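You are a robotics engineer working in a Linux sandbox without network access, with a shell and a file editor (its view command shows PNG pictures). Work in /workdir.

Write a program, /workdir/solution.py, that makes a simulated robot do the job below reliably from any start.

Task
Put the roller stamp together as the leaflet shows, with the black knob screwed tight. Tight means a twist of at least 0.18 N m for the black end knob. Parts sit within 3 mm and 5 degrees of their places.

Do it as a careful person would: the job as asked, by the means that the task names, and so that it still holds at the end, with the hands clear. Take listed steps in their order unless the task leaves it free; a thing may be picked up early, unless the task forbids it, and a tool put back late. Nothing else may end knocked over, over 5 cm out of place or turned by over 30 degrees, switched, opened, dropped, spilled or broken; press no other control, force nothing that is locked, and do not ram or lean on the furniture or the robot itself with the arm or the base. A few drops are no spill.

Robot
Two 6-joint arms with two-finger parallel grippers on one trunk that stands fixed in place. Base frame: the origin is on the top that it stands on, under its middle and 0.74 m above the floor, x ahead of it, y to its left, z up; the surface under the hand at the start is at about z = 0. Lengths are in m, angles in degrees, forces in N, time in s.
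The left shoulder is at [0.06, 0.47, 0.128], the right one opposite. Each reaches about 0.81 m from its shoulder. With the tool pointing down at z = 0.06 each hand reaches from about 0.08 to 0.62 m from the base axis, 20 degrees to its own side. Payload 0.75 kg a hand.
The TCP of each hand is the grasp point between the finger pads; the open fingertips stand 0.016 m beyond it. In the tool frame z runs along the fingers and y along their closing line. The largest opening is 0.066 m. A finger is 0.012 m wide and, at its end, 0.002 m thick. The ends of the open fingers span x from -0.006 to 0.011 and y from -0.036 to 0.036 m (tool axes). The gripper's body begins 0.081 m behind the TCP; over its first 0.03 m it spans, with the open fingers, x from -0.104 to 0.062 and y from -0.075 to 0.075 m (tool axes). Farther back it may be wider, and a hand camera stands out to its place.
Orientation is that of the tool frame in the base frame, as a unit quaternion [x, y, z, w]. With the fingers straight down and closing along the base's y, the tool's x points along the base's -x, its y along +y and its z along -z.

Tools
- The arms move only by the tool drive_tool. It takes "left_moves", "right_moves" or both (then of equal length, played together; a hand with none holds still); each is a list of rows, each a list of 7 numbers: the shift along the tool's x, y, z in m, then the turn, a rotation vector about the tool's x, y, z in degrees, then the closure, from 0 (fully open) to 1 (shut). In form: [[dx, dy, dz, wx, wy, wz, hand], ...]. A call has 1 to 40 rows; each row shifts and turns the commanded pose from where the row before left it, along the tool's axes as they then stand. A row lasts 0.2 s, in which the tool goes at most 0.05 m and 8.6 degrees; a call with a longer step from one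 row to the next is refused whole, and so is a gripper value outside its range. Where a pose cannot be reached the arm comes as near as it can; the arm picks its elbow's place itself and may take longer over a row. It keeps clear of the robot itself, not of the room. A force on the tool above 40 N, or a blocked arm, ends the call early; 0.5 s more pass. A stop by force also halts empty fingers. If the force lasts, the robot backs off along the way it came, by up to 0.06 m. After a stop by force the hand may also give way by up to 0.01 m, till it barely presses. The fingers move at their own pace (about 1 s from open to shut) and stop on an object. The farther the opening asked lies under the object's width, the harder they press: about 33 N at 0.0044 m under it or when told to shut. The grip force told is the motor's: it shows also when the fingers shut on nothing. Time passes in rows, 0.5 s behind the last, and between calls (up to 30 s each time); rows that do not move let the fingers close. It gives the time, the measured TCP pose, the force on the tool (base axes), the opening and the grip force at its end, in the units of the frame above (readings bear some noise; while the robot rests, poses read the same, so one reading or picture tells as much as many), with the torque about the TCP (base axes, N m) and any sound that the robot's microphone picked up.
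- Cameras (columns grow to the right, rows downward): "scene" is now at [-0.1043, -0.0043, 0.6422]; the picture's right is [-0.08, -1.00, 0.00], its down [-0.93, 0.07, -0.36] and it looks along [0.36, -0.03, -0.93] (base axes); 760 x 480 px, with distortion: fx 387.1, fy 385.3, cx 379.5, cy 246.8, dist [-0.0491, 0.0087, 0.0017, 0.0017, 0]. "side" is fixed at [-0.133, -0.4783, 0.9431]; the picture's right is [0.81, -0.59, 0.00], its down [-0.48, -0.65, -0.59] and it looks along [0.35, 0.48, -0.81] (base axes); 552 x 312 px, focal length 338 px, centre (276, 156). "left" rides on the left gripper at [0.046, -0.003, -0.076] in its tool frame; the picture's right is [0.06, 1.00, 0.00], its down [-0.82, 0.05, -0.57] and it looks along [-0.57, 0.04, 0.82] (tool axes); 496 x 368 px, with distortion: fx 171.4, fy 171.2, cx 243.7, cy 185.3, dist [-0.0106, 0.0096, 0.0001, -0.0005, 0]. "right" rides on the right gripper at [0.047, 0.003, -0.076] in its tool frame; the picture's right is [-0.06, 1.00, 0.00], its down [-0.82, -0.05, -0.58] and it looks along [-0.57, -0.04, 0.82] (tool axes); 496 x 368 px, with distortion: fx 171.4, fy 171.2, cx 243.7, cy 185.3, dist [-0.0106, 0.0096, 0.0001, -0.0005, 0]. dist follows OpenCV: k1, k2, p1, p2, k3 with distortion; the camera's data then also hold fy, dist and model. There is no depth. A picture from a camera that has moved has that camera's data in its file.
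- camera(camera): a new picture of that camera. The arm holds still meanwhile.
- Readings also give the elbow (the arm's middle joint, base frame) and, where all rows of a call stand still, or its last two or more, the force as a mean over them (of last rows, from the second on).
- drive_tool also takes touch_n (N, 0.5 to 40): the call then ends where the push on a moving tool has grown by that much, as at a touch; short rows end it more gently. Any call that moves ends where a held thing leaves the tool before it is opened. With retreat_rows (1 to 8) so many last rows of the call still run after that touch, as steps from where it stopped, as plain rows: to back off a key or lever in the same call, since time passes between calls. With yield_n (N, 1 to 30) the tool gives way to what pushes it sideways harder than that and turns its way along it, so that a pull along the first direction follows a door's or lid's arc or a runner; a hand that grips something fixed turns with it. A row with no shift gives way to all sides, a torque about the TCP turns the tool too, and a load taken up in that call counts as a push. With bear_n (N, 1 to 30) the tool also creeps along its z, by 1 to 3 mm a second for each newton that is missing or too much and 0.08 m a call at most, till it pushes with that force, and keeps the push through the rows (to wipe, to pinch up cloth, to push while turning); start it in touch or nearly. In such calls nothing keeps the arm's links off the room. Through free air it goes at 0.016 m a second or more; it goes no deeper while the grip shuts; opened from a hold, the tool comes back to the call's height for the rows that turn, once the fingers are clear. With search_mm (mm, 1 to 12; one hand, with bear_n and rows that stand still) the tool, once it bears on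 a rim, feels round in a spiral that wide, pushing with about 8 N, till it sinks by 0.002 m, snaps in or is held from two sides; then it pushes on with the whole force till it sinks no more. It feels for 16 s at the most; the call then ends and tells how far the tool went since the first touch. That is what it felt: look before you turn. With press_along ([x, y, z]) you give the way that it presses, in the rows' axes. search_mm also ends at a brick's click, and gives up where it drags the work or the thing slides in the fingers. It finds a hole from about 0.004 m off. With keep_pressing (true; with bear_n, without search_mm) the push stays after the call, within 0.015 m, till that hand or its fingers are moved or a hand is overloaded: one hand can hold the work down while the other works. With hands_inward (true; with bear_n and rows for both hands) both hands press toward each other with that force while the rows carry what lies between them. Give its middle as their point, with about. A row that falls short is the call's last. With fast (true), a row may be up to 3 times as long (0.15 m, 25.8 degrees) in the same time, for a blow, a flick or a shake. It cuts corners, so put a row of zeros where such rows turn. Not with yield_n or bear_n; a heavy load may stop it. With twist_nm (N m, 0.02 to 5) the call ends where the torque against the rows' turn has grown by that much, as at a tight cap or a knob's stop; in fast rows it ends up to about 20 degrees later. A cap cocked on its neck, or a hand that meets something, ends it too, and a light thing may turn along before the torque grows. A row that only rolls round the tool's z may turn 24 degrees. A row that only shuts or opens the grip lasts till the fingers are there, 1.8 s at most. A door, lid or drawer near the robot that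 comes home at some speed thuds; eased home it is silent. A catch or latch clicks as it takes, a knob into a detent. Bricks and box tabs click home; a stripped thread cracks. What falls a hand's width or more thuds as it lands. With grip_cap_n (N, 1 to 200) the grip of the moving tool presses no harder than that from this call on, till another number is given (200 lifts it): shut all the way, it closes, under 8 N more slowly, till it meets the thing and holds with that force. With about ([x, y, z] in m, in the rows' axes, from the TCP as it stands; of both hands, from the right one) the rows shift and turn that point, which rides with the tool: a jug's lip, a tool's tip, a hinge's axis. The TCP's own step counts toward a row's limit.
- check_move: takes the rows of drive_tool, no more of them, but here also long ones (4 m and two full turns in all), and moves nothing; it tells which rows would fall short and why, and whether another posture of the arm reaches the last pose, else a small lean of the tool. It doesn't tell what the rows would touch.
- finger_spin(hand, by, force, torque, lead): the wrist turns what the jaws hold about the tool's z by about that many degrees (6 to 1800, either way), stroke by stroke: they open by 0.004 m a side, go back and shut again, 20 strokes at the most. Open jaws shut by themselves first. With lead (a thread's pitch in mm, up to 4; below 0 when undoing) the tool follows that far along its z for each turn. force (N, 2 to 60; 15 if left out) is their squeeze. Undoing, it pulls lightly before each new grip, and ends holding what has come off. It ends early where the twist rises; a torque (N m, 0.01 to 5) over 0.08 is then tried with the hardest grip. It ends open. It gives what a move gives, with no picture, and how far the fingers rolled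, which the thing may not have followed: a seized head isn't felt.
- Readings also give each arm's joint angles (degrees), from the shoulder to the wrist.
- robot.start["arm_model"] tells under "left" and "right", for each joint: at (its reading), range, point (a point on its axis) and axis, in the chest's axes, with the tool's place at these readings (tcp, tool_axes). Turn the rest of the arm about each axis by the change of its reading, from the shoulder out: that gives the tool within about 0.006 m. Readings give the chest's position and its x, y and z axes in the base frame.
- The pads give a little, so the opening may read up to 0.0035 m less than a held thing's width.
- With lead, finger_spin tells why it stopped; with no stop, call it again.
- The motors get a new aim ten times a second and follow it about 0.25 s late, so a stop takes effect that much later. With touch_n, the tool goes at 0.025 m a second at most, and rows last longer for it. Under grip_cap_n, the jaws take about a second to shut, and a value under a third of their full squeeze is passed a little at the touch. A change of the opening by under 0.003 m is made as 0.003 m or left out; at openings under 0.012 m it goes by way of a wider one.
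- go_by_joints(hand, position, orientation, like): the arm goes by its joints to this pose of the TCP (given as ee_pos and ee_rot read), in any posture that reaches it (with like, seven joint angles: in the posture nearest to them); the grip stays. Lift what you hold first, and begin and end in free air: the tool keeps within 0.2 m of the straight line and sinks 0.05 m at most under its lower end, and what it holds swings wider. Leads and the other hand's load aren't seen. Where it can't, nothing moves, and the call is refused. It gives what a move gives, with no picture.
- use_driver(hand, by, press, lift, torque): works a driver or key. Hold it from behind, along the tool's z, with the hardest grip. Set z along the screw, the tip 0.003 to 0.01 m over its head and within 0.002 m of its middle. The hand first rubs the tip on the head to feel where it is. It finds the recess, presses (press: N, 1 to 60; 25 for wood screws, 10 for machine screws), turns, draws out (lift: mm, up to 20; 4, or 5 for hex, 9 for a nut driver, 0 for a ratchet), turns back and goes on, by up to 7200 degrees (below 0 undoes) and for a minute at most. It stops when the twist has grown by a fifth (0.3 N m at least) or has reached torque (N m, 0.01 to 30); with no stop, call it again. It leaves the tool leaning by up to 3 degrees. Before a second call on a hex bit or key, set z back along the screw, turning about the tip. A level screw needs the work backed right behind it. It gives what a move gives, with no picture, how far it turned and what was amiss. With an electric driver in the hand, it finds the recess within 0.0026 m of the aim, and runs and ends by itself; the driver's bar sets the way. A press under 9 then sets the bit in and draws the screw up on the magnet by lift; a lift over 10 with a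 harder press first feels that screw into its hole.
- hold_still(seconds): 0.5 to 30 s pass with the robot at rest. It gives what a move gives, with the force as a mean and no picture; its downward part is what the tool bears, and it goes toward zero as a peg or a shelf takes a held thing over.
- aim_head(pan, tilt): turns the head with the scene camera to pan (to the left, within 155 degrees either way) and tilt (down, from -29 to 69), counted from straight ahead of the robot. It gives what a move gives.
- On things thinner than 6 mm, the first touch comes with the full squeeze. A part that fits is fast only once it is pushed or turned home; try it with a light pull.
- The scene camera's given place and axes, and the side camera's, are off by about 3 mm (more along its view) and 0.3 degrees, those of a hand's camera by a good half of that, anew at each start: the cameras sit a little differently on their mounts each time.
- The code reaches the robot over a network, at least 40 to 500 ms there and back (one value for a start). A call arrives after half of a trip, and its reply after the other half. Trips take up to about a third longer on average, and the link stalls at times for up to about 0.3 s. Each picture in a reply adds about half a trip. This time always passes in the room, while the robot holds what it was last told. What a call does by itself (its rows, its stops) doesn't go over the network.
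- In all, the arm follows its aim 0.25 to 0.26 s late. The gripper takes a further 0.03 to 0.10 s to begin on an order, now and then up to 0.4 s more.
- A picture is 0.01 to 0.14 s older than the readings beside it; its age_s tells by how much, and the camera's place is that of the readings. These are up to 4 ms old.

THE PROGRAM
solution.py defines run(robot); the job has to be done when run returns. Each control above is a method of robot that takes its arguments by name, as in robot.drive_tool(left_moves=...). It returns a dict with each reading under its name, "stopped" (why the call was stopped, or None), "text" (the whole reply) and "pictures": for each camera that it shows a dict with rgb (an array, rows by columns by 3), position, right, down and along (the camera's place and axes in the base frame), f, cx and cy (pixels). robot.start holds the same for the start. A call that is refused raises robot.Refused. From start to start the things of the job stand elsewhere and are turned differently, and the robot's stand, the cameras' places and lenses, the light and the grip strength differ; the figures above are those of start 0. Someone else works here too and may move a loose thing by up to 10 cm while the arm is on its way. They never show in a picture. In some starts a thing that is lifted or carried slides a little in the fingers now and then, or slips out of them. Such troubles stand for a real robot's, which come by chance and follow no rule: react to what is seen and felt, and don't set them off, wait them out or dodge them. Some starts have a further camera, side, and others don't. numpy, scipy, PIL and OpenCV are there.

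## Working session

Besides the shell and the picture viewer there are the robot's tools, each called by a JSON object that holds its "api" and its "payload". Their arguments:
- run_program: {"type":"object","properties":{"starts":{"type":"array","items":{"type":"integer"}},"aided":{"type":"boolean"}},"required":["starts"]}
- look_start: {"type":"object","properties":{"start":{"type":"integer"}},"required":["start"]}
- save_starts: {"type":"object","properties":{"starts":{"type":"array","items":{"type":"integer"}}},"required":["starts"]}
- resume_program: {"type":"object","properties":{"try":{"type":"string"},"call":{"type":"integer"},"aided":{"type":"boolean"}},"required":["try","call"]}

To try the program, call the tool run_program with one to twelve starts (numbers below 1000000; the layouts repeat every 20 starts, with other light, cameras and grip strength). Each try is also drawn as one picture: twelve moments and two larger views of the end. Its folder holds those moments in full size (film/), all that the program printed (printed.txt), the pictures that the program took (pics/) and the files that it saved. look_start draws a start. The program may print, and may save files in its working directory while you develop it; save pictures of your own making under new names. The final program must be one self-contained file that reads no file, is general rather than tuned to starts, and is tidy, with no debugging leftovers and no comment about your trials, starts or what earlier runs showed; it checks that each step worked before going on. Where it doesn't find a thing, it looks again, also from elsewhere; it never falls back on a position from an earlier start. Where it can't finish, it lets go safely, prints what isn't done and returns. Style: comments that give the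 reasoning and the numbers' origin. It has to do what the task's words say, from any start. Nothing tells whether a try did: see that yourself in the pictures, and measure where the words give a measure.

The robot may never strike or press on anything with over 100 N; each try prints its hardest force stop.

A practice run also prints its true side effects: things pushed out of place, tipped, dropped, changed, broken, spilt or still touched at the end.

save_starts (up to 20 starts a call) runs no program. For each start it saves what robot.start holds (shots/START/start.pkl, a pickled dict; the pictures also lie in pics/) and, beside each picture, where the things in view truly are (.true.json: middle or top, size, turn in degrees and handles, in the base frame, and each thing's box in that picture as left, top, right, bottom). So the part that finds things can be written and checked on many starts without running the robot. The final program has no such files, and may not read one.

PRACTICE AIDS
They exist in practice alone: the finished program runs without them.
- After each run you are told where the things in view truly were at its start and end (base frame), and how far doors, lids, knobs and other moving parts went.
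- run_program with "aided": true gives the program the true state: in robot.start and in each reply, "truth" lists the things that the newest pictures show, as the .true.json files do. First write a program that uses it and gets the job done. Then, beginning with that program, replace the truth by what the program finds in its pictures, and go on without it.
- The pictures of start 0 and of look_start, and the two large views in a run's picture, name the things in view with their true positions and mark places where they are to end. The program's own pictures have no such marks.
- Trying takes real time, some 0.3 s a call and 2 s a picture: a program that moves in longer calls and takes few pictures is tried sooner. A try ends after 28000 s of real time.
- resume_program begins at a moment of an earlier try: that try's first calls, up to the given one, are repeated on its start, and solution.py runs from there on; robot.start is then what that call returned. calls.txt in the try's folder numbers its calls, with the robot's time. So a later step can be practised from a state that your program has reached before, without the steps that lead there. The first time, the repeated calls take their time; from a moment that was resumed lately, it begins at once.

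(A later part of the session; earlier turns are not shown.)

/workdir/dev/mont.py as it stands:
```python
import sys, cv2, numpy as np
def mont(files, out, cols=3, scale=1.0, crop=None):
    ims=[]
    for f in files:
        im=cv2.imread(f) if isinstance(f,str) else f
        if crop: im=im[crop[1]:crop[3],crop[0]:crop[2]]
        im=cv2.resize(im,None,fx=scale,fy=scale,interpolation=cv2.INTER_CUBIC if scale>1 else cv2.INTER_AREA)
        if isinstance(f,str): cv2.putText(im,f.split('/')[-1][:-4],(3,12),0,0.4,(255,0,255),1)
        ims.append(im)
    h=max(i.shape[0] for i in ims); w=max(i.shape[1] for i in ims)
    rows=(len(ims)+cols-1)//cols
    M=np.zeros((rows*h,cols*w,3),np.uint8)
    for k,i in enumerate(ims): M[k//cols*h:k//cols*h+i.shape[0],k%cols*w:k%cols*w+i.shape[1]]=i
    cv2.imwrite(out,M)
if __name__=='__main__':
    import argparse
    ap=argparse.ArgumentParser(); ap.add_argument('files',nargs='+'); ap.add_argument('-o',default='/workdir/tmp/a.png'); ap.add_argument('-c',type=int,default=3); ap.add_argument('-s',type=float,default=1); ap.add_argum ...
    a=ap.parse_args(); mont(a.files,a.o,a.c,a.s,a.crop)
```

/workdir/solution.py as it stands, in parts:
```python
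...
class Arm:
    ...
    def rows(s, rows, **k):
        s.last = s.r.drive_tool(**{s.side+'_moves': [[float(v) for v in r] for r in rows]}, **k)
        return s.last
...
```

View /workdir/tmp/a.png

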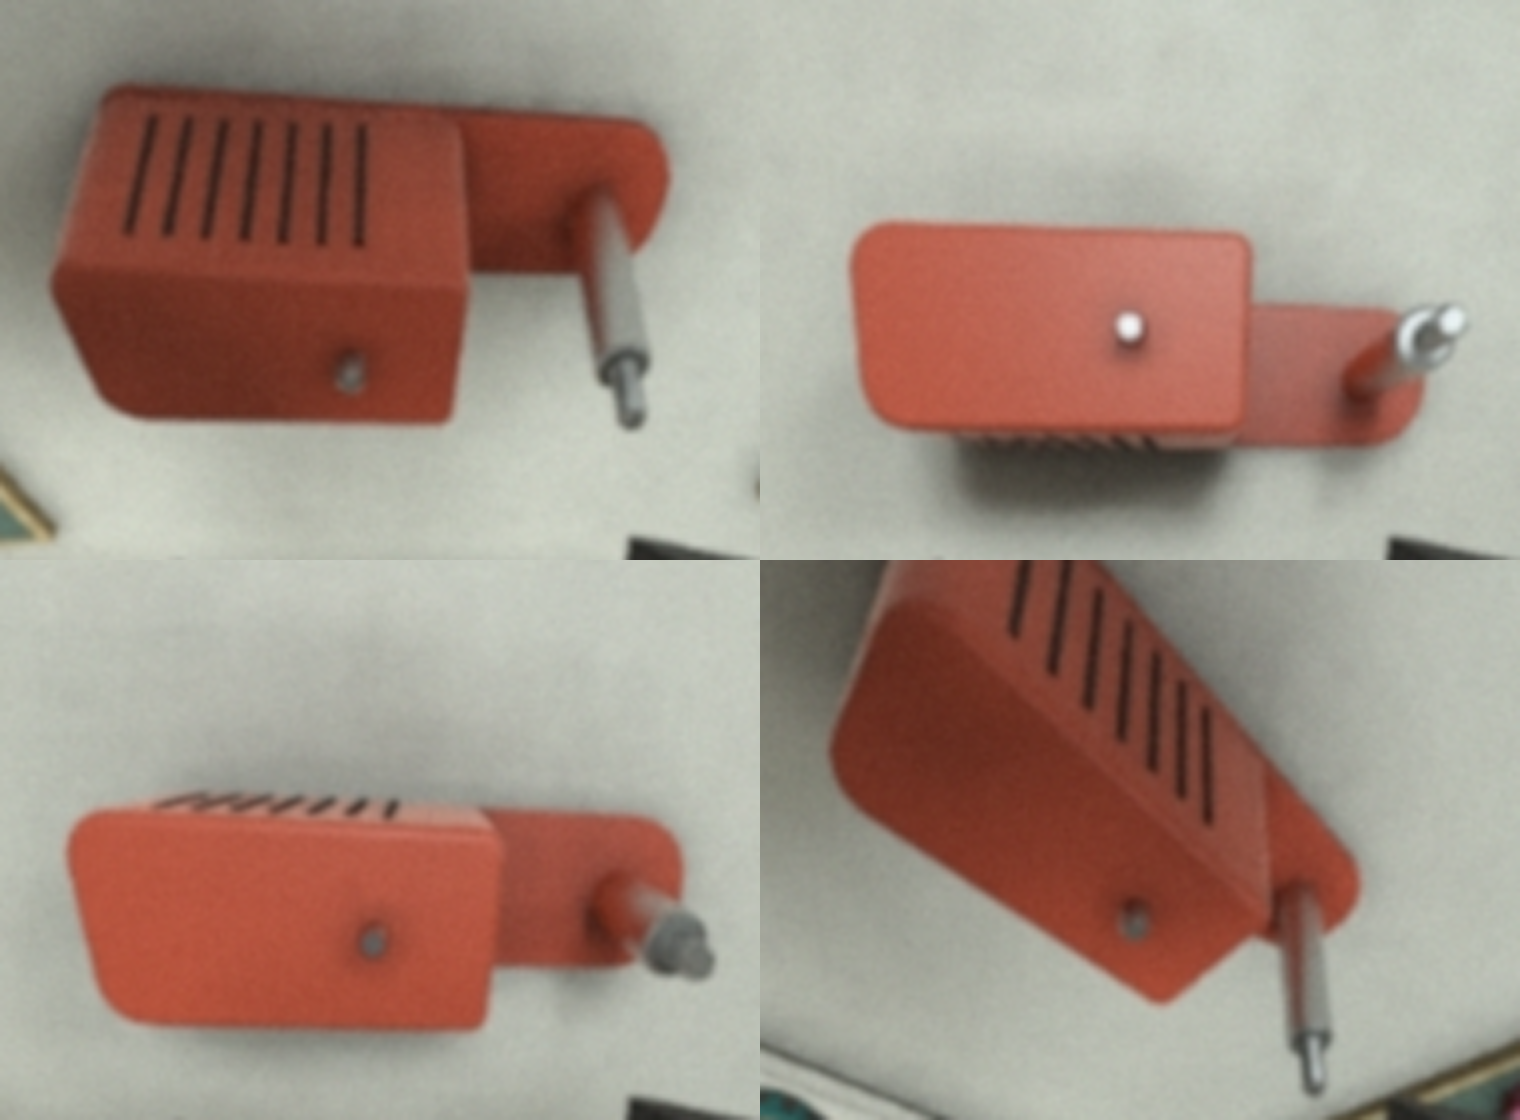

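```bash
cd /workdir; cat > dev/vis0.py <<'EOF'
import numpy as np, cv2
from scipy.spatial.transform import Rotation as Rot
from scipy import ndimage as ndi
def pose(R=np.eye(3),p=(0,0,0)):
    T=np.eye(4);T[:3,:3]=R;T[:3,3]=p;return T
def ap(T,P): return P@T[:3,:3].T+T[:3,3]
inv=np.linalg.inv
def twist(x): return pose(Rot.from_rotvec(x[3:]).as_matrix(),x[:3])
class View:
    def __init__(s,pic):
        s.rgb=pic['rgb'].astype(np.float32)
        s.T=pose(Rot.from_matrix(np.array([pic['right'],pic['down'],pic['along']]).T).as_matrix(),pic['position'])
        s.K=np.array([[pic['f'],0,pic['cx']],[0,pic.get('fy',pic['f']),pic['cy']],[0,0,1.]])
        s.dist=np.array(pic.get('dist',np.zeros(5)),float)
    def px(s,P):
        x,y=P[...,0]/P[...,2],P[...,1]/P[...,2]
        k1,k2,p1,p2,k3=s.dist
        r=x*x+y*y;g=1+r*(k1+r*(k2+r*k3))
        return np.stack([s.K[0,0]*(x*g+2*p1*x*y+p2*(r+2*x*x))+s.K[0,2],s.K[1,1]*(y*g+p1*(r+2*y*y)+2*p2*x*y)+s.K[1,2]],-1)
    def ray(s,uv):
        n=cv2.undistortPoints(np.array(uv,float).reshape(-1,1,2),s.K,s.dist).reshape(-1,2)
        return np.c_[n,np.ones(len(n))]
def samp(img,uv):
    return ndi.map_coordinates(img,[uv[...,1],uv[...,0]],order=1,mode='nearest')
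def prism(outline,z0,z1,bev):
    """outline: list of (cx,cy,r,a0,a1) arcs"""
    P=[]
    for t in np.radians([0,30,60,90]):
        for cx,cy,r,a0,a1 in outline:
            a=np.radians(np.linspace(a0,a1,max(2,int(abs(a1-a0)/9)+1)))
            rr=r-bev*(1-np.cos(t))
            for z in (z0+bev*(1-np.sin(t)),z1-bev*(1-np.sin(t))):
                P.append(np.c_[cx+rr*np.cos(a),cy+rr*np.sin(a),np.full(len(a),z)])
    return np.vstack(P)
def outline(v,T,solids,step=2.0,hide=()):
    """returns list of (solid idx, i, j, t), normals"""
    hulls=[];out=[]
    for S in list(solids)+list(hide):
        C=ap(T,S);n=(C[:,:2]/C[:,2:]*v.K[0,0]).astype(np.float32)
        idx=cv2.convexHull(n,returnPoints=False)[:,0]
        hulls.append((idx,n[idx],C))
    for k,(idx,h,C) in enumerate(hulls[:len(solids)]):
        d=np.roll(h,-1,0)-h;L=np.linalg.norm(d,axis=1);cs=np.r_[0,np.cumsum(L)]
        s=np.arange(0,cs[-1],step);e=np.searchsorted(cs,s,side='right')-1
        t=(s-cs[e])/L[e];pt=h[e]+t[:,None]*d[e]
        nn=np.c_[d[e,1],-d[e,0]]/L[e][:,None]
        i,j=idx[e],np.roll(idx,-1)[e]
        w=t/C[j,2]/(t/C[j,2]+(1-t)/C[i,2])
        keep=np.ones(len(s),bool)
        for m,(_,g,_) in enumerate(hulls):
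            if m!=k:
                dist=np.array([cv2.pointPolygonTest(g,(float(a),float(b)),True) for a,b in pt+(2.5*nn if m<len(solids) else 0)])
                keep&=dist<(-0.0 if m<len(solids) else -3)
        out.append(np.c_[np.full(len(s),k),i,j,w,nn][keep])
    return np.vstack(out)
def pts_of(solids,O):
    P=np.zeros((len(O),3))
    for k,S in enumerate(solids):
        m=O[:,0]==k
        P[m]=S[O[m,1].astype(int)]*(1-O[m,3:4])+S[O[m,2].astype(int)]*O[m,3:4]
    return P
def find_edge(sig,uv,n,half,sign=-1):
    t=np.arange(-half-2,half+2.01,0.25)
    prof=ndi.map_coordinates(sig,[uv[:,1:2]+t*n[:,1:2],uv[:,0:1]+t*n[:,0:1]],order=3,prefilter=False,mode='nearest')
    g=ndi.gaussian_filter1d(prof,2,axis=1,order=1,mode='nearest')*4
    g=np.abs(g) if sign==0 else g*sign
    k=np.argmax(g[:,8:-8]*np.exp(-0.5*(t[8:-8]/(1.5*half))**2),axis=1)+8
    r=np.arange(len(k))
    for _ in range(3):
        k=np.clip(k+(g[r,k+1]>g[r,k])*1-(g[r,k-1]>g[r,k])*1,2,len(t)-3)
    a,b,c=g[r,k-1],g[r,k],g[r,k+1]
    off=t[k]+0.25*np.clip(0.5*(a-c)/np.minimum(a-2*b+c,-1e-6),-1,1)
    H,W=sig.shape
    q=uv+off[:,None]*n
    ok=(q[:,0]>3)&(q[:,0]<W-4)&(q[:,1]>3)&(q[:,1]<H-4)
    return q,b*ok
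EOF
cat > dev/fitbody.py <<'EOF'
import pickle,sys
sys.path.insert(0,'dev')
from vis0 import *
from mont import mont
from scipy.optimize import least_squares
from scipy.sparse import lil_matrix
np.set_printoptions(precision=2, suppress=True, linewidth=160)
run=sys.argv[1]; cx,cy,yaw=map(float,sys.argv[2:5]); gam=float(sys.argv[5])
log,moves,st=pickle.load(open(run+'/log.pkl','rb'))
L=[l for l in log if l[0]=='body']
if 'start13' in run: L=L[:34]
names='xf wb H rb rf wt ht bv rt'.split()
g0=np.array([-28,18,57,9,3,17,5,1,16.])
def shape(g):
    xf,wb,H,rb,rf,wt,ht,bv,rt=g/1000; xe=0.016; xb=xe-0.130
    blk=prism([(xf-rf,wb-rf,rf,0,90),(xb+rb,wb-rb,rb,90,180),(xb+rb,rb-wb,rb,180,270),(xf-rf,rf-wb,rf,270,360)],ht-0.001,H,bv)
    tng=prism([(xe-rt,wt-rt,rt,0,90),(xb+rb,wt-rb,rb,90,180),(xb+rb,rb-wt,rb,180,270),(xe-rt,rt-wt,rt,270,360)],0,ht,bv)
    return [blk,tng]
axle=prism([(0,0,0.006,0,360)],0.004,0.073,0.0001)
Rz=Rot.from_euler('z',yaw,degrees=True).as_matrix()
B=pose(Rz,np.array([cx,cy,0])+0.049*Rz[:,0])
V=[View(l[2]) for l in L]
for v in V:
    w=np.median(v.rgb[:150].reshape(-1,3),0); im=v.rgb/w
    im=im**gam
    v.key=(im[...,0]-0.5*(im[...,1]+im[...,2]))
    v.dark=cv2.dilate((v.rgb.max(2)<55).astype(np.uint8),np.ones((7,7)))
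Ts=[inv(v.T)@B for v in V]
def match(v,T,S,half):
    O=outline(v,T,S,hide=[axle]);P=pts_of(S,O);uv=v.px(ap(T,P))
    q,s=find_edge(v.key,uv,O[:,4:],half)
    ok=(s>0.03)&(samp(v.dark,q)==0)
    return O[ok],q[ok]
S=shape(g0)
for i,v in enumerate(V):
    T=Ts[i]
    for half in (25,15,10,6,4,3):
        O,q=match(v,T,S,half);P=pts_of(S,O)
        f=least_squares(lambda x:np.r_[((v.px(ap(twist(x)@T,P))-q)*O[:,4:]).sum(1),x[:3]/0.005,x[3:]/0.05],np.zeros(6),loss='cauchy',f_scale=half/4,x_scale=[1e-3]*3+[1e-2]*3)
        T=twist(f.x)@T
    Ts[i]=T
g=g0.copy()
for it in range(4):
    S=shape(g);M=[match(v,T,S,2) for v,T in zip(V,Ts)]
    def res(x):
        S=shape(x[:len(g)])
        return np.concatenate([((v.px(ap(twist(x[len(g)+6*i:len(g)+6*i+6]/1000)@Ts[i],pts_of(S,M[i][0])))-M[i][1])*M[i][0][:,4:]).sum(1) for i,v in enumerate(V)])
    n=[len(m[0]) for m in M];sp=lil_matrix((sum(n),len(g)+6*len(V)));sp[:,:len(g)]=1;o=0
    for i,k in enumerate(n): sp[o:o+k,len(g)+6*i:len(g)+6*i+6]=1;o+=k
    x=np.r_[g,np.zeros(6*len(V))]
    for _ in range(4):
        r=res(x)
        from scipy.optimize._numdiff import approx_derivative
        J=approx_derivative(res,x,method='2-point',abs_step=1e-3,sparsity=sp).toarray()
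        w=1/(1+(r/0.3)**2)
        x=x-np.linalg.solve(J.T@(J*w[:,None])+1e-4*np.eye(len(x)),J.T@(w*r))
    g=x[:len(g)];Ts=[twist(x[len(g)+6*i:len(g)+6*i+6]/1000)@T for i,T in enumerate(Ts)]
    print(dict(zip(names,g.round(2))),np.median(np.abs(res(x))))
ims=[]
for l,v,T,m in zip(L,V,Ts,M):
    Tc=B@inv(T); tcp=np.array(l[3][l[1]+'_ee_pos']); E=Tc@inv(v.T)
    print(l[1],np.array(l[3][l[1]+'_joint angles'])[[0,1,3,4,5,6]],'tcp err',(ap(E,tcp)-tcp)*1000,'rot',Rot.from_matrix(E[:3,:3]).as_rotvec(degrees=True),len(m[0]))
    im=cv2.resize(l[2]['rgb'][:,:,::-1],None,fx=3,fy=3,interpolation=cv2.INTER_CUBIC)
    for p in v.px(ap(T,pts_of(shape(g),m[0]))): cv2.circle(im,tuple(np.round((p+.5)*3-.5).astype(int)),1,(255,0,0),-1)
    for P in ([0,0,.072],[0,0,.057],[0,0,0.005],[-0.05,0,0.057]): cv2.circle(im,tuple(np.round((v.px(ap(T,np.array(P)))+.5)*3-.5).astype(int)),2,(0,255,0),-1)
    ims.append(im[0:520,420:1000])
mont(ims[9:15],'tmp/a.png',3,0.9)
pickle.dump((Ts,g),open(run+'/fit.pkl','wb'))
EOF
time python3 dev/fitbody.py runs/004_start13 0.204 -0.043 87 1
```

```text
{'xf': np.float64(-32.02), 'wb': np.float64(17.83), 'H': np.float64(56.92), 'rb': np.float64(8.87), 'rf': np.float64(0.93), 'wt': np.float64(17.6), 'ht': np.float64(1.54), 'bv': np.float64(0.37), 'rt': np.float64(15.91)} 0.40103014303082024
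{'xf': np.float64(-33.76), 'wb': np.float64(17.7), 'H': np.float64(56.68), 'rb': np.float64(8.73), 'rf': np.float64(0.45), 'wt': np.float64(17.6), 'ht': np.float64(1.16), 'bv': np.float64(0.04), 'rt': np.float64(15.82)} 0.2040602126399183
{'xf': np.float64(-35.02), 'wb': np.float64(17.69), 'H': np.float64(56.46), 'rb': np.float64(8.67), 'rf': np.float64(3.61), 'wt': np.float64(17.61), 'ht': np.float64(1.15), 'bv': np.float64(0.0), 'rt': np.float64(15.85)} 0.18414755555772686
{'xf': np.float64(-36.41), 'wb': np.float64(17.7), 'H': np.float64(56.14), 'rb': np.float64(8.57), 'rf': np.float64(3.45), 'wt': np.float64(17.61), 'ht': np.float64(1.13), 'bv': np.float64(-0.1), 'rt': np.float64(15.96)} 0.18531458453327104
right [68.7 21.2 81.9 -0.6 77.8 68.6] tcp err [-0.1   2.69  3.58] rot [0.38 0.51 0.18] 216
right [70.8 23.3 67.2 -0.6 90.2 70.7] tcp err [ 2.65 19.97  6.66] rot [-4.78  0.55 -1.25] 160
right [70.3 23.7 77.  -0.7 79.7 30.7] tcp err [ 1.17 -2.7  -0.  ] rot [2.74 1.13 1.32] 243
right [71.3 24.5 65.3 -0.7 91.  30.9] tcp err [  5.27 -11.15  -1.44] rot [5.09 1.25 0.5 ] 187
right [71.5 24.6 76.1 -0.8 80.2 -7.5] tcp err [-3.91 -5.13  3.66] rot [ 5.5  -2.01  2.11] 153
right [72.1 25.  64.7 -0.9 91.2 -7.6] tcp err [-10.51 -16.01   3.19] rot [ 6.93 -4.77  2.14] 182
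right [ 73.   24.1  78.5  -0.9  78.9 -46.2] tcp err [ 0.36 -7.68  5.21] rot [6.23 0.81 1.25] 239
right [ 73.1  24.1  66.   -1.   90.7 -46.7] tcp err [ 0.65 -9.45  1.05] rot [ 3.85 -0.47  0.58] 190
right [ 73.7  21.6  82.5  -0.8  77.3 -85.5] tcp err [-2.31 -0.51  3.85] rot [ 0.45 -2.74  2.47] 172
right [ 73.7  22.8  67.8  -0.9  90.2 -86.3] tcp err [-7.72 -8.45  0.03] rot [ 3.03 -4.36  1.85] 166
right [ 63.8  12.9  94.4  17.2  64.  -63.4] tcp err [-11.45  -2.4    3.83] rot [ 0.39 -9.46  1.73] 231
right [ 67.8   0.7 113.6   9.   37.8 -18.3] tcp err [-7.69 -3.25 -0.39] rot [ 3.17 -4.35  2.24] 184
right [ 81.3   3.3 110.2 -27.5  47.3  56.1] tcp err [-9.43  2.54  5.07] rot [ 0.36 -2.22  3.5 ] 203
right [ 86.5  16.4  92.3 -32.2  72.9  95.9] tcp err [-4.48  4.09  5.34] rot [ 0.96 -0.14  3.68] 252
right [58.4 30.9 68.4 15.9 91.8 57.4] tcp err [-2.33  9.45  5.39] rot [-2.4  -2.7   3.08] 204
right [ 64.9  46.   41.8   8.2 110.8  27.3] tcp err [-3.64 -4.97  2.86] rot [ 4.01 -1.67  0.44] 222
right [ 73.   52.5  30.   -3.3 118.2  -7.5] tcp err [-5.   -6.51  5.69] rot [ 4.7  -1.71  1.35] 166
right [ 80.7  41.9  51.8 -13.5 103.9 -39.9] tcp err [-2.82 -4.86  6.61] rot [ 3.98 -0.58  1.92] 224
right [73.1 31.5 67.4 -0.9 82.9  2.3] tcp err [-3.78 -2.77  5.27] rot [ 4.12 -1.47  2.31] 184
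left [72.2 40.  50.9 -1.  90.1 71.9] tcp err [1.32 3.   1.22] rot [3.51 2.23 0.85] 234
left [72.4 36.1 49.1 -0.9 97.2 72.3] tcp err [ 6.42 -3.14  0.07] rot [ 4.76  4.85 -0.5 ] 181
left [72.8 43.9 43.6 -0.9 93.9 33.6] tcp err [-1.64  7.31  4.44] rot [0.45 0.12 1.96] 193
left [73.  38.3 44.2 -0.9 99.3 33.2] tcp err [ 3.02 -8.55  0.91] rot [5.83 3.35 0.16] 141
left [74.3 44.8 41.8 -1.  94.3 -5.1] tcp err [ 2.44 -2.64 -0.11] rot [ 4.08  3.33 -0.44] 180
left [74.4 38.1 44.5 -1.  98.9 -6. ] tcp err [-7.55 -6.55  1.74] rot [ 4.35 -0.4   2.09] 156
left [ 75.7  42.8  45.   -1.2  92.8 -43.7] tcp err [1.72 2.16 1.97] rot [ 1.65  4.07 -1.2 ] 191
left [ 75.   38.1  45.3  -1.2  99.1 -45.4] tcp err [  0.23 -10.03   1.5 ] rot [ 5.61  3.57 -1.36] 161
left [ 76.2  39.1  51.3  -1.1  90.1 -83.4] tcp err [-2.84  7.94  3.16] rot [-0.97  2.02  1.6 ] 181
left [ 75.1  35.8  49.5  -1.1  97.4 -85.3] tcp err [-8.25  5.86  2.67] rot [0.02 0.91 1.8 ] 152
left [ 68.5  28.1  72.   15.3  69.8 -56.3] tcp err [1.36 1.85 5.85] rot [ 0.17  2.99 -0.25] 136
left [ 72.4  15.2  95.1   4.7  41.8 -10.7] tcp err [1.81 3.68 4.39] rot [1.61 0.93 2.79] 192
left [ 83.   18.5  89.3 -25.9  53.6  54.6] tcp err [ 7.36  5.83 -0.46] rot [3.48 2.75 3.36] 224
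left [ 87.2  33.6  65.1 -31.1  82.   91.1] tcp err [ 7.81  9.18 -2.75] rot [3.06 4.26 2.59] 274
left [ 63.1  59.1  16.9  18.  113.2  68.9] tcp err [ 5.88 32.29  8.62] rot [-9.5   2.75  1.85] 168
real	0m4.374s
user	0m5.630s
sys	0m0.442s
```

View /workdir/tmp/a.png

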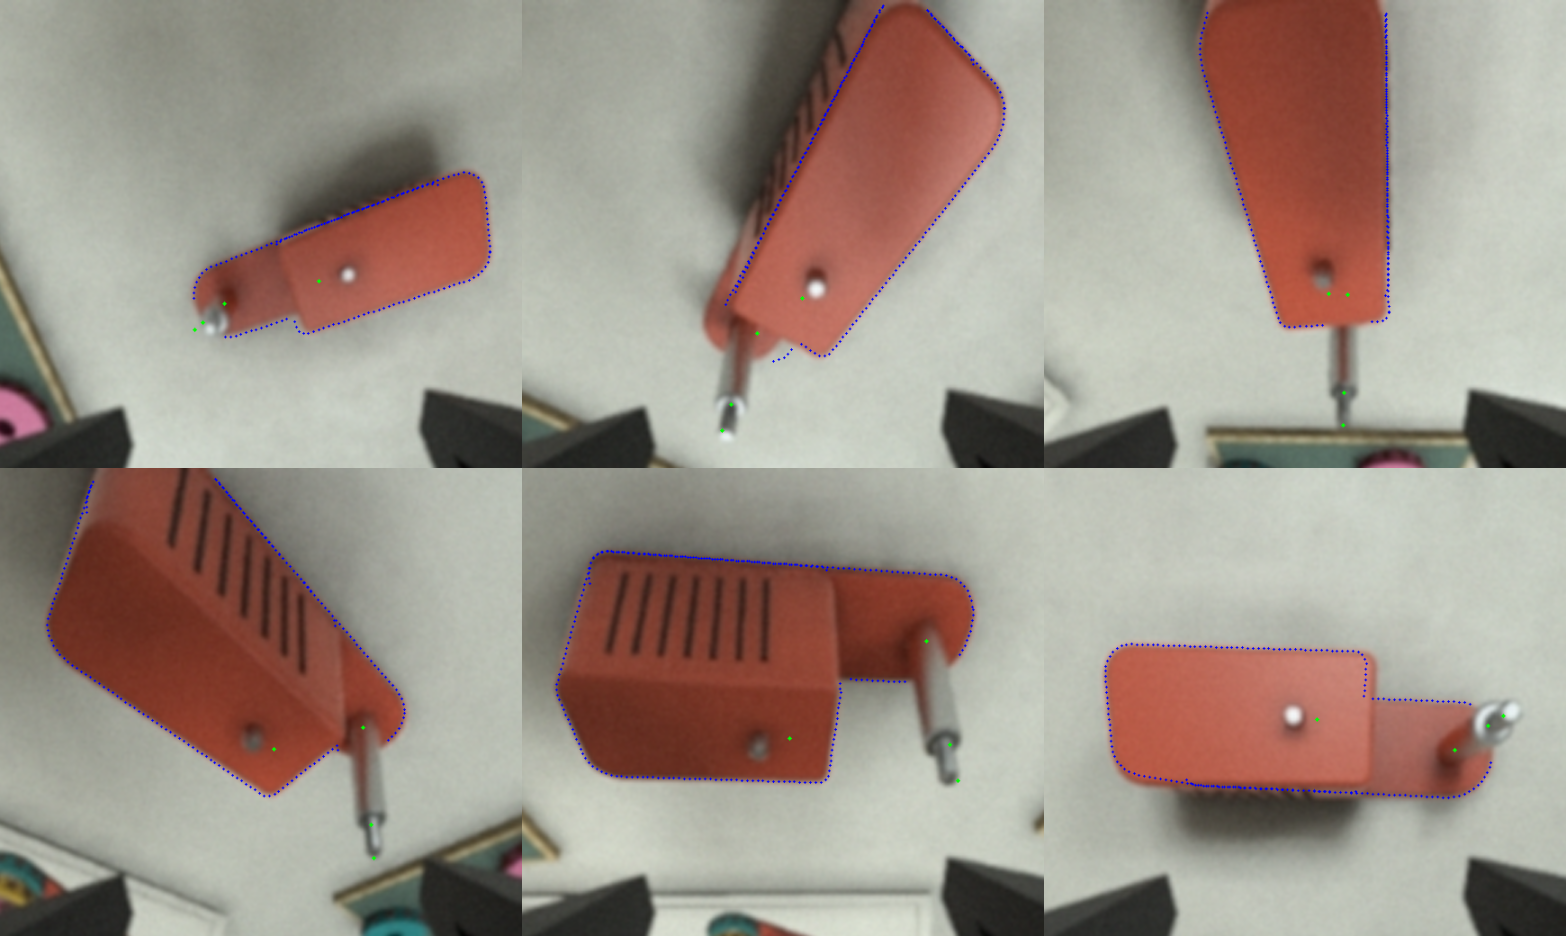

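```bash
cd /workdir; cat > dev/fitbody.py <<'EOF'
import pickle,sys
sys.path.insert(0,'dev')
from vis0 import *
from mont import mont
from scipy.optimize import least_squares
from scipy.optimize._numdiff import approx_derivative
from scipy.sparse import lil_matrix
np.set_printoptions(precision=2, suppress=True, linewidth=160)
run=sys.argv[1]; cx,cy,yaw=map(float,sys.argv[2:5]); gam=float(sys.argv[5])
log,moves,st=pickle.load(open(run+'/log.pkl','rb'))
L=[l for l in log if l[0]=='body']
if 'start13' in run: L=L[:34]
G=dict(xf=-32,wb=18,H=57,rb=9,rf=3,wt=18,ht=4,xe=18,rt=17.9,xp=-56,rp=2.5,hp=63,ra=5,ha=55,rs=2.5,hs=72,x0=-50,dx=-7.5,z0=14,z1=49)
names=list(G);g0=np.array(list(G.values()),float)
def shape(g):
    xf,wb,H,rb,rf,wt,ht,xe,rt,xp,rp,hp,ra,ha,rs,hs,x0,dx,z0,z1=g/1000; xb=xe-0.130;bv=0.001
    blk=prism([(xf-rf,wb-rf,rf,0,90),(xb+rb,wb-rb,rb,90,180),(xb+rb,rb-wb,rb,180,270),(xf-rf,rf-wb,rf,270,360)],ht-0.001,H,bv)
    tng=prism([(xe-rt,wt-rt,rt,0,90),(xb+rb,wt-rb,rb,90,180),(xb+rb,rb-wt,rb,180,270),(xe-rt,rt-wt,rt,270,360)],0,ht,bv)
    return [blk,tng,prism([(xp,0,rp,0,360)],H,hp,0.0003),prism([(0,0,ra,0,360)],ht,ha,0.0003),prism([(0,0,rs,0,360)],ha,hs,0.0005)]
Rz=Rot.from_euler('z',yaw,degrees=True).as_matrix()
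B=pose(Rz,np.array([cx,cy,0])+0.047*Rz[:,0])
V=[View(l[2]) for l in L]
for v in V:
    w=np.median(v.rgb[:150].reshape(-1,3),0); im=v.rgb/w
    v.sat=np.clip((im[...,0]-0.5*(im[...,1]+im[...,2]))/(im.mean(2)+0.05),0,0.3)
    im=im**gam
    v.key=(im[...,0]-0.5*(im[...,1]+im[...,2]))
    v.lum=im[...,1]
    v.dark=cv2.dilate(((v.rgb.max(2)<55)&(np.arange(368)[:,None]>135)).astype(np.uint8),np.ones((7,7)))
Ts=[inv(v.T)@B for v in V]
def sub(v,T,S,ks,hide=()):
    O=outline(v,T,[S[k] for k in ks],hide=[S[k] for k in hide]);O[:,0]=np.array(ks)[O[:,0].astype(int)];return O
def match(v,T,S,half):
    Os=[];qs=[]
    O=sub(v,T,S,[0,1],[3,4]);uv=v.px(ap(T,pts_of(S,O)))
    q,s=find_edge(v.sat,uv,O[:,4:],half)
    ok=(s>0.02)&(samp(v.dark,q)==0)
    if half<5:
        q2,s2=find_edge(v.key,q,O[:,4:],2)
        ok&=(np.linalg.norm(q2-q,axis=1)<1.6)&(s2>0.04);q=q2
    Os.append(O[ok]);qs.append(q[ok])
    if half<7:
        O=sub(v,T,S,[2]);P=pts_of(S,O);O=O[P[:,2]>0.060];uv=v.px(ap(T,pts_of(S,O)))
        q,s=find_edge(v.key,uv,O[:,4:],half,1);ok=s>0.03
        Os.append(O[ok]);qs.append(q[ok])
        O=sub(v,T,S,[3,4],[0]);P=pts_of(S,O);O=O[P[:,2]>0.035];uv=v.px(ap(T,pts_of(S,O)))
        q,s=find_edge(v.lum,uv,O[:,4:],half,0);ok=(s>0.03)&(samp(v.dark,q)==0)
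        Os.append(O[ok]);qs.append(q[ok])
    return np.vstack(Os),np.vstack(qs)
S=shape(g0)
def fit1(v,T,S,halves):
    T0=T.copy()
    for half in halves:
        O,q=match(v,T,S,half);P=pts_of(S,O)
        def pr(x):
            D=twist(x)@T@inv(T0); return np.r_[D[:3,3]/0.01,Rot.from_matrix(D[:3,:3]).as_rotvec()/0.05]*half/2
        f=least_squares(lambda x:np.r_[((v.px(ap(twist(x)@T,P))-q)*O[:,4:]).sum(1),pr(x)],np.zeros(6),loss='cauchy',f_scale=half/3,x_scale=[1e-3]*3+[1e-2]*3)
        T=twist(f.x)@T
    return T
for i,v in enumerate(V): Ts[i]=fit1(v,Ts[i],S,(25,15,10,6,6,4,3))
g=g0.copy()
for it in range(6):
    S=shape(g);M=[match(v,T,S,3 if it<3 else 2) for v,T in zip(V,Ts)]
    def res(x):
        S=shape(x[:len(g)])
        return np.concatenate([((v.px(ap(twist(x[len(g)+6*i:len(g)+6*i+6]/1000)@Ts[i],pts_of(S,M[i][0])))-M[i][1])*M[i][0][:,4:]).sum(1) for i,v in enumerate(V)])
    n=[len(m[0]) for m in M];sp=lil_matrix((sum(n),len(g)+6*len(V)));sp[:,:len(g)]=1;o=0
    for i,k in enumerate(n): sp[o:o+k,len(g)+6*i:len(g)+6*i+6]=1;o+=k
    x=np.r_[g,np.zeros(6*len(V))]
    for _ in range(4):
        r=res(x)
        J=approx_derivative(res,x,method='2-point',abs_step=1e-3,sparsity=sp).toarray()
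        w=1/(1+(r/(0.8 if it<3 else 0.3))**2)
        x=x-np.linalg.solve(J.T@(J*w[:,None])+1e-3*np.eye(len(x)),J.T@(w*r))
    g=x[:len(g)];Ts=[twist(x[len(g)+6*i:len(g)+6*i+6]/1000)@T for i,T in enumerate(Ts)]
print(dict(zip(names,g.round(2).tolist())),np.median(np.abs(res(x))))
ims=[]
for l,v,T,m in zip(L,V,Ts,M):
    Tc=B@inv(T); tcp=np.array(l[3][l[1]+'_ee_pos']); E=Tc@inv(v.T)
    if len(sys.argv)>6: print(l[1][0],np.array(l[3][l[1]+'_joint angles'])[[0,1,3,4,5,6]],'tcp err',(ap(E,tcp)-tcp)*1000,'rot',Rot.from_matrix(E[:3,:3]).as_rotvec(degrees=True),len(m[0]))
    im=cv2.resize(l[2]['rgb'][:,:,::-1],None,fx=3,fy=3,interpolation=cv2.INTER_CUBIC)
    for p in v.px(ap(T,pts_of(shape(g),m[0]))): cv2.circle(im,tuple(np.round((p+.5)*3-.5).astype(int)),1,(255,0,0),-1)
    ims.append(im[0:520,420:1000])
mont(ims[9:15],'tmp/a.png',3,0.9)
pickle.dump((Ts,g,B),open(run+'/fit.pkl','wb'))
EOF
python3 dev/fitbody.py runs/004_start13 0.204 -0.043 87 2.2;  python3 dev/fitbody.py runs/004_start13 0.204 -0.043 87 1 v
```

```text
{'xf': -33.48, 'wb': 18.23, 'H': 55.89, 'rb': 8.95, 'rf': 4.3, 'wt': 17.84, 'ht': -0.17, 'xe': 19.46, 'rt': 16.24, 'xp': -56.42, 'rp': 2.03, 'hp': 62.62, 'ra': 5.4, 'ha': 56.32, 'rs': 2.88, 'hs': 69.94, 'x0': -50.0, 'dx': -7.5, 'z0': 14.0, 'z1': 49.0} 0.19312548313942418
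{'xf': -34.09, 'wb': 18.0, 'H': 56.04, 'rb': 8.73, 'rf': 4.21, 'wt': 17.63, 'ht': 0.45, 'xe': 19.22, 'rt': 16.21, 'xp': -56.87, 'rp': 2.26, 'hp': 63.22, 'ra': 5.23, 'ha': 57.3, 'rs': 2.61, 'hs': 70.87, 'x0': -50.0, 'dx': -7.5, 'z0': 14.0, 'z1': 49.0} 0.1735820473404437
r [68.7 21.2 81.9 -0.6 77.8 68.6] tcp err [-2.57  1.72  1.9 ] rot [ 1.81 -1.52  2.29] 250
r [70.8 23.3 67.2 -0.6 90.2 70.7] tcp err [-2.94 -0.98  2.82] rot [ 2.43 -1.81  2.15] 190
r [70.3 23.7 77.  -0.7 79.7 30.7] tcp err [-2.39  1.21  2.01] rot [ 1.67 -0.89  1.91] 211
r [71.3 24.5 65.3 -0.7 91.  30.9] tcp err [-0.83 -1.46  1.91] rot [ 2.17 -0.74  1.43] 162
r [71.5 24.6 76.1 -0.8 80.2 -7.5] tcp err [-3.72 -0.63  2.04] rot [ 1.94 -1.85  1.99] 165
r [72.1 25.  64.7 -0.9 91.2 -7.6] tcp err [-10.13  -6.8    3.2 ] rot [ 3.78 -4.57  2.05] 177
r [ 73.   24.1  78.5  -0.9  78.9 -46.2] tcp err [-3.72 -1.1   1.99] rot [ 1.91 -2.43  2.1 ] 177
r [ 73.1  24.1  66.   -1.   90.7 -46.7] tcp err [-3.33 -4.74  1.47] rot [ 2.52 -1.99  1.47] 153
r [ 73.7  21.6  82.5  -0.8  77.3 -85.5] tcp err [-2.72 -1.43  1.73] rot [ 1.7  -2.7   1.94] 193
r [ 73.7  22.8  67.8  -0.9  90.2 -86.3] tcp err [-3.48 -3.49  2.18] rot [ 1.95 -2.81  1.63] 126
r [ 63.8  12.9  94.4  17.2  64.  -63.4] tcp err [-4.45 -1.47 -1.27] rot [ 0.83 -3.08  1.91] 181
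r [ 67.8   0.7 113.6   9.   37.8 -18.3] tcp err [-8.01 -0.19  0.07] rot [ 1.08 -4.31  2.07] 227
r [ 81.3   3.3 110.2 -27.5  47.3  56.1] tcp err [-4.73  3.52  3.21] rot [ 0.69 -0.47  3.18] 239
r [ 86.5  16.4  92.3 -32.2  72.9  95.9] tcp err [-3.43  4.19  4.56] rot [1.38 0.2  3.8 ] 301
r [58.4 30.9 68.4 15.9 91.8 57.4] tcp err [-3.76  0.39  0.54] rot [ 1.9  -2.8   1.52] 178
r [ 64.9  46.   41.8   8.2 110.8  27.3] tcp err [-4.49  0.54  2.61] rot [ 2.17 -2.14  1.12] 185
r [ 73.   52.5  30.   -3.3 118.2  -7.5] tcp err [-4.97 -0.4   4.18] rot [ 2.49 -1.69  1.45] 177
r [ 80.7  41.9  51.8 -13.5 103.9 -39.9] tcp err [-2.75 -0.5   5.63] rot [ 2.5  -0.64  1.71] 241
r [73.1 31.5 67.4 -0.9 82.9  2.3] tcp err [-3.93 -0.68  4.41] rot [ 2.17 -1.54  2.01] 218
l [72.2 40.  50.9 -1.  90.1 71.9] tcp err [1.75 6.36 1.35] rot [2.46 2.41 0.49] 267
l [72.4 36.1 49.1 -0.9 97.2 72.3] tcp err [5.62 3.55 0.87] rot [ 2.83  4.54 -0.66] 200
l [72.8 43.9 43.6 -0.9 93.9 33.6] tcp err [-1.98  5.54  2.17] rot [ 1.9  -0.08  1.83] 197
l [73.  38.3 44.2 -0.9 99.3 33.2] tcp err [2.43 2.28 1.84] rot [ 2.57  3.15 -0.1 ] 155
l [74.3 44.8 41.8 -1.  94.3 -5.1] tcp err [2.61 2.87 0.79] rot [ 2.12  3.33 -0.39] 206
l [74.4 38.1 44.5 -1.  98.9 -6. ] tcp err [-15.26   8.3    1.99] rot [-0.32 -3.02  2.7 ] 152
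l [ 75.7  42.8  45.   -1.2  92.8 -43.7] tcp err [0.44 2.83 1.04] rot [ 1.88  3.17 -0.47] 188
l [ 75.   38.1  45.3  -1.2  99.1 -45.4] tcp err [0.74 0.31 2.44] rot [ 2.45  3.64 -1.  ] 144
l [ 76.2  39.1  51.3  -1.1  90.1 -83.4] tcp err [-1.53  2.77  0.53] rot [ 2.32  3.42 -0.77] 186
l [ 75.1  35.8  49.5  -1.1  97.4 -85.3] tcp err [-2.2   1.57  1.68] rot [ 2.26  3.42 -1.01] 142
l [ 68.5  28.1  72.   15.3  69.8 -56.3] tcp err [1.64 1.62 5.33] rot [ 0.79  3.15 -0.59] 192
l [ 72.4  15.2  95.1   4.7  41.8 -10.7] tcp err [3.59 3.5  3.71] rot [2.08 1.72 2.32] 230
l [ 83.   18.5  89.3 -25.9  53.6  54.6] tcp err [ 7.08  7.21 -0.94] rot [3.4  2.59 3.29] 266
l [ 87.2  33.6  65.1 -31.1  82.   91.1] tcp err [ 7.68 10.35 -3.26] rot [3.07 4.16 2.55] 322
l [ 63.1  59.1  16.9  18.  113.2  68.9] tcp err [3.3  5.81 4.53] rot [ 1.45  2.45 -2.16] 194
```

View /workdir/tmp/a.png

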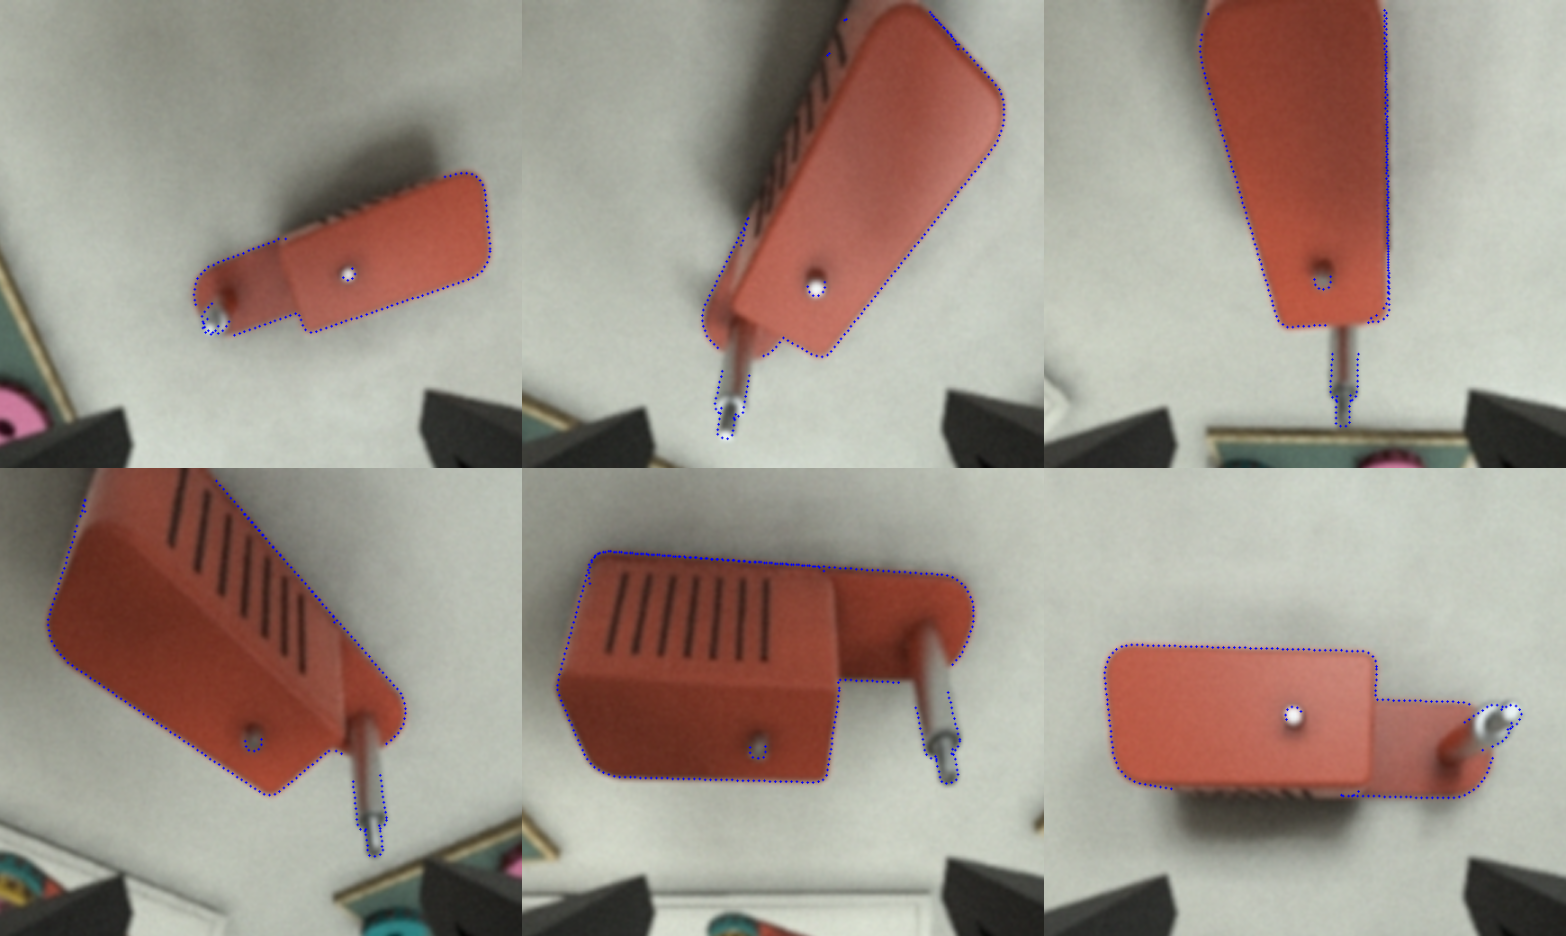

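```bash
cd /workdir/dev; cat > lib1.py <<'EOF'
import numpy as np, cv2, pickle, time
from scipy.spatial.transform import Rotation as Rot
np.set_printoptions(precision=2, suppress=True, linewidth=160)
inv=np.linalg.inv
def pose(R=np.eye(3),p=(0,0,0)):
    T=np.eye(4);T[:3,:3]=R;T[:3,3]=p;return T
def down(yaw, lean=0.0):
    return Rot.from_euler('z', yaw, degrees=True).as_matrix() @ np.diag([-1.0, 1.0, -1.0]) @ Rot.from_euler('y', lean, degrees=True).as_matrix()
def rotvec(R): return Rot.from_matrix(R).as_rotvec()
def rotmat(v): return cv2.Rodrigues(np.asarray(v,float))[0]
REAL=[0,1,3,4,5,6]
class Arm:
    def __init__(s,robot,side):
        s.r,s.side=robot,side
        st=robot.start;m=st['arm_model'][side]
        C=np.array(st['chest axes']).T; c=np.array(st['chest position'])
        s.q0=np.radians(np.array(m['at'])[REAL])
        s.pt=np.array(m['point'])[REAL]@C.T+c
        s.ax=np.array(m['axis'])[REAL]@C.T
        s.ax/=np.linalg.norm(s.ax,axis=1)[:,None]
        s.T0=pose(Rot.from_matrix(C@np.array(m['tool_axes']).T).as_matrix(),C@np.array(m['tcp'])+c)
        s.band=np.radians([0.25,0.55,0.4,0.25,0.15,0.35])
        s.lag=np.zeros(6); s.grip=0.0; s.log=[]
        s.read(st)
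    def read(s,r):
        s.last=r
        s.T=pose(Rot.from_quat(r[s.side+'_ee_rot']).as_matrix(),r[s.side+'_ee_pos'])
        q=np.radians(np.array(r[s.side+'_joint angles'])[REAL])
        T,J=s.fk(q,True)
        W=np.r_[[1/0.00005]*3,[1/0.0007]*3]
        e=np.r_[s.T[:3,3]-T[:3,3],rotvec(s.T[:3,:3]@T[:3,:3].T)]
        s.q=q+np.linalg.lstsq(np.vstack([J*W[:,None],np.eye(6)/0.0005]),np.r_[e*W,np.zeros(6)],rcond=None)[0]
        s.T=s.fk(s.q)
    def fk(s,q,jac=False):
        R=np.eye(3);t=np.zeros(3);A=[];P=[]
        for a,p,d in zip(s.ax,s.pt,q-s.q0):
            A.append(R@a);P.append(R@p+t)
            Q=rotmat(a*d)
            t=t+R@(p-Q@p);R=R@Q
        T=pose(R,t)@s.T0
        if not jac: return T
        A=np.array(A)
        return T,np.vstack([np.cross(A,T[:3,3]-np.array(P)).T,A.T])
    def ik(s,G,q):
        q=q.copy()
        for i in range(30):
            T,J=s.fk(q,True)
            e=np.r_[G[:3,3]-T[:3,3],rotvec(G[:3,:3]@T[:3,:3].T)]
            if np.abs(e).max()<1e-6: return q
            q+=np.clip(np.linalg.solve(J.T@J+1e-6*np.eye(6),J.T@e),-0.3,0.3)
        return None
    def move(s,G,step=0.03,astep=7.0,still=0,**k):
        A=s.T;rv=rotvec(A[:3,:3].T@G[:3,:3])
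        n=int(max(1,np.ceil(np.linalg.norm(G[:3,3]-A[:3,3])/step),np.ceil(np.degrees(np.linalg.norm(rv))/astep)))
        q=s.q;lag=s.lag.copy();aim=s.fk(q+lag);rows=[];qa0=q+lag
        for i in range(1,n+1):
            q1=s.ik(pose(A[:3,:3]@rotmat(rv*i/n),A[:3,3]+(G[:3,3]-A[:3,3])*i/n),q)
            if q1 is None: print('unreachable');return False
            lag=np.clip(lag+(q1-q)*20,-s.band,s.band);q=q1
            nxt=s.fk(q+lag);D=inv(aim)@nxt;aim=nxt
            w=np.degrees(rotvec(D[:3,:3]))
            if np.linalg.norm(w)>8.5 or np.linalg.norm(D[:3,3])>0.049:
                H=rotmat(np.radians(w)/2)
                rows+=[[*D[:3,3]/2,*w/2,s.grip],[*(H.T@D[:3,3]/2),*w/2,s.grip]]
            else: rows.append([*D[:3,3],*w,s.grip])
        rows+=[[0]*6+[s.grip]]*still
        qb=s.q
        for i in range(0,len(rows),40):
            r=s.r.drive_tool(**{s.side+'_moves':[[float(v) for v in r] for r in rows[i:i+40]]},**k)
        s.read(r)
        s.log.append(dict(qb=qb,qg=q,q=s.q,da=q+lag-qa0,lag0=s.lag,lag1=lag,G=G,T=s.T,F=r[s.side+'_ft_force'],M=r[s.side+'_torque']))
        s.lag=np.clip(q+lag-s.q,-s.band,s.band)
        if r['stopped']: print('STOP',r['stopped'])
        return True
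    def fingers(s,g,rows=1,**k):
        s.grip=g
        r=s.r.drive_tool(**{s.side+'_moves':[[0,0,0,0,0,0,g]]*rows},**k);s.read(r);return r
EOF
cat > e3.py <<'EOF'
def run(robot):
    log=[]
    T={}
    for t in robot.start['truth']: T.setdefault(t['name'],[]).append(t)
    b=np.array(T['roller stamp body'][0]['centre']); yaw=T['roller stamp body'][0]['yaw']
    u=np.array([np.cos(np.radians(yaw)),np.sin(np.radians(yaw)),0])
    ax=b+0.046*u
    rng=np.random.default_rng(1)
    arms={}
    for side in ['left','right']:
        a=arms[side]=Arm(robot,side)
        sg=1 if side=='right' else -1
        def go(p,R,**k): return a.move(pose(R,p),**k)
        def snap(tag):
            r=robot.camera(camera=side)
            log.append((tag,side,r['pictures'][side],{k:v for k,v in a.last.items() if k not in('pictures','text','truth')}))
        def view(tag,t,yw,lean,dist,ang=15):
            R=down(yw,lean)
            d=np.array([-np.sin(np.radians(ang)),0,np.cos(np.radians(ang))])
            p=t-R@(np.array([0.046,0,-0.076])+dist*d)
            if go(p,R): snap(tag)
        go([0.2,-0.15*sg,0.2],down(45*sg))
        top=b+[0,0,0.015]
        for yw,lean in ((0,0),(50,0),(100,0),(150,0),(120,-20),(80,-30),(40,-30),(0,-30),(0,10),(120,10)):
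            view('body',top,yw*sg,lean,0.15,10)
        for yw in (140,70,0):
            go([ax[0],ax[1],0.10],down(yw*sg)); snap('body')
        go([ax[0],ax[1],0.11],down(70*sg))
        for i in range(14):
            go(np.array([ax[0],ax[1],0.11])+rng.normal(size=3)*0.003,down(70*sg)@rotmat(rng.normal(size=3)*0.01))
            if i>5: snap('step')
        go([0.2,-0.15*sg,0.16],down(45*sg))
        names=['black end knob','side plate','white spacer'] if side=='right' else ['teal dot wheel','yellow star wheel','pink heart wheel']
        c=np.array(T['spacer board' if side=='right' else 'wheel board'][0]['centre'])
        for yw in (0,50,100):
            view('board',c,yw*sg,0,0.24,12)
        for n in names:
            for t in T[n]:
                c=np.array(t['centre'])
                go([c[0],c[1],0.1],down(20*sg)); snap(n)
                go([c[0],c[1],0.055],down(20*sg)); snap(n)
                view(n,c,90*sg,0,0.125,5)
                go([c[0],c[1],0.1],down(45*sg))
        go([0.25,-0.4*sg,0.2],down(0))
    pickle.dump((log,{k:a.log for k,a in arms.items()},{k:v for k,v in robot.start.items() if k!='pictures'}),open('log.pkl','wb'))
EOF
cat lib1.py e3.py > ../solution.py
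```

```text
(no output)
```

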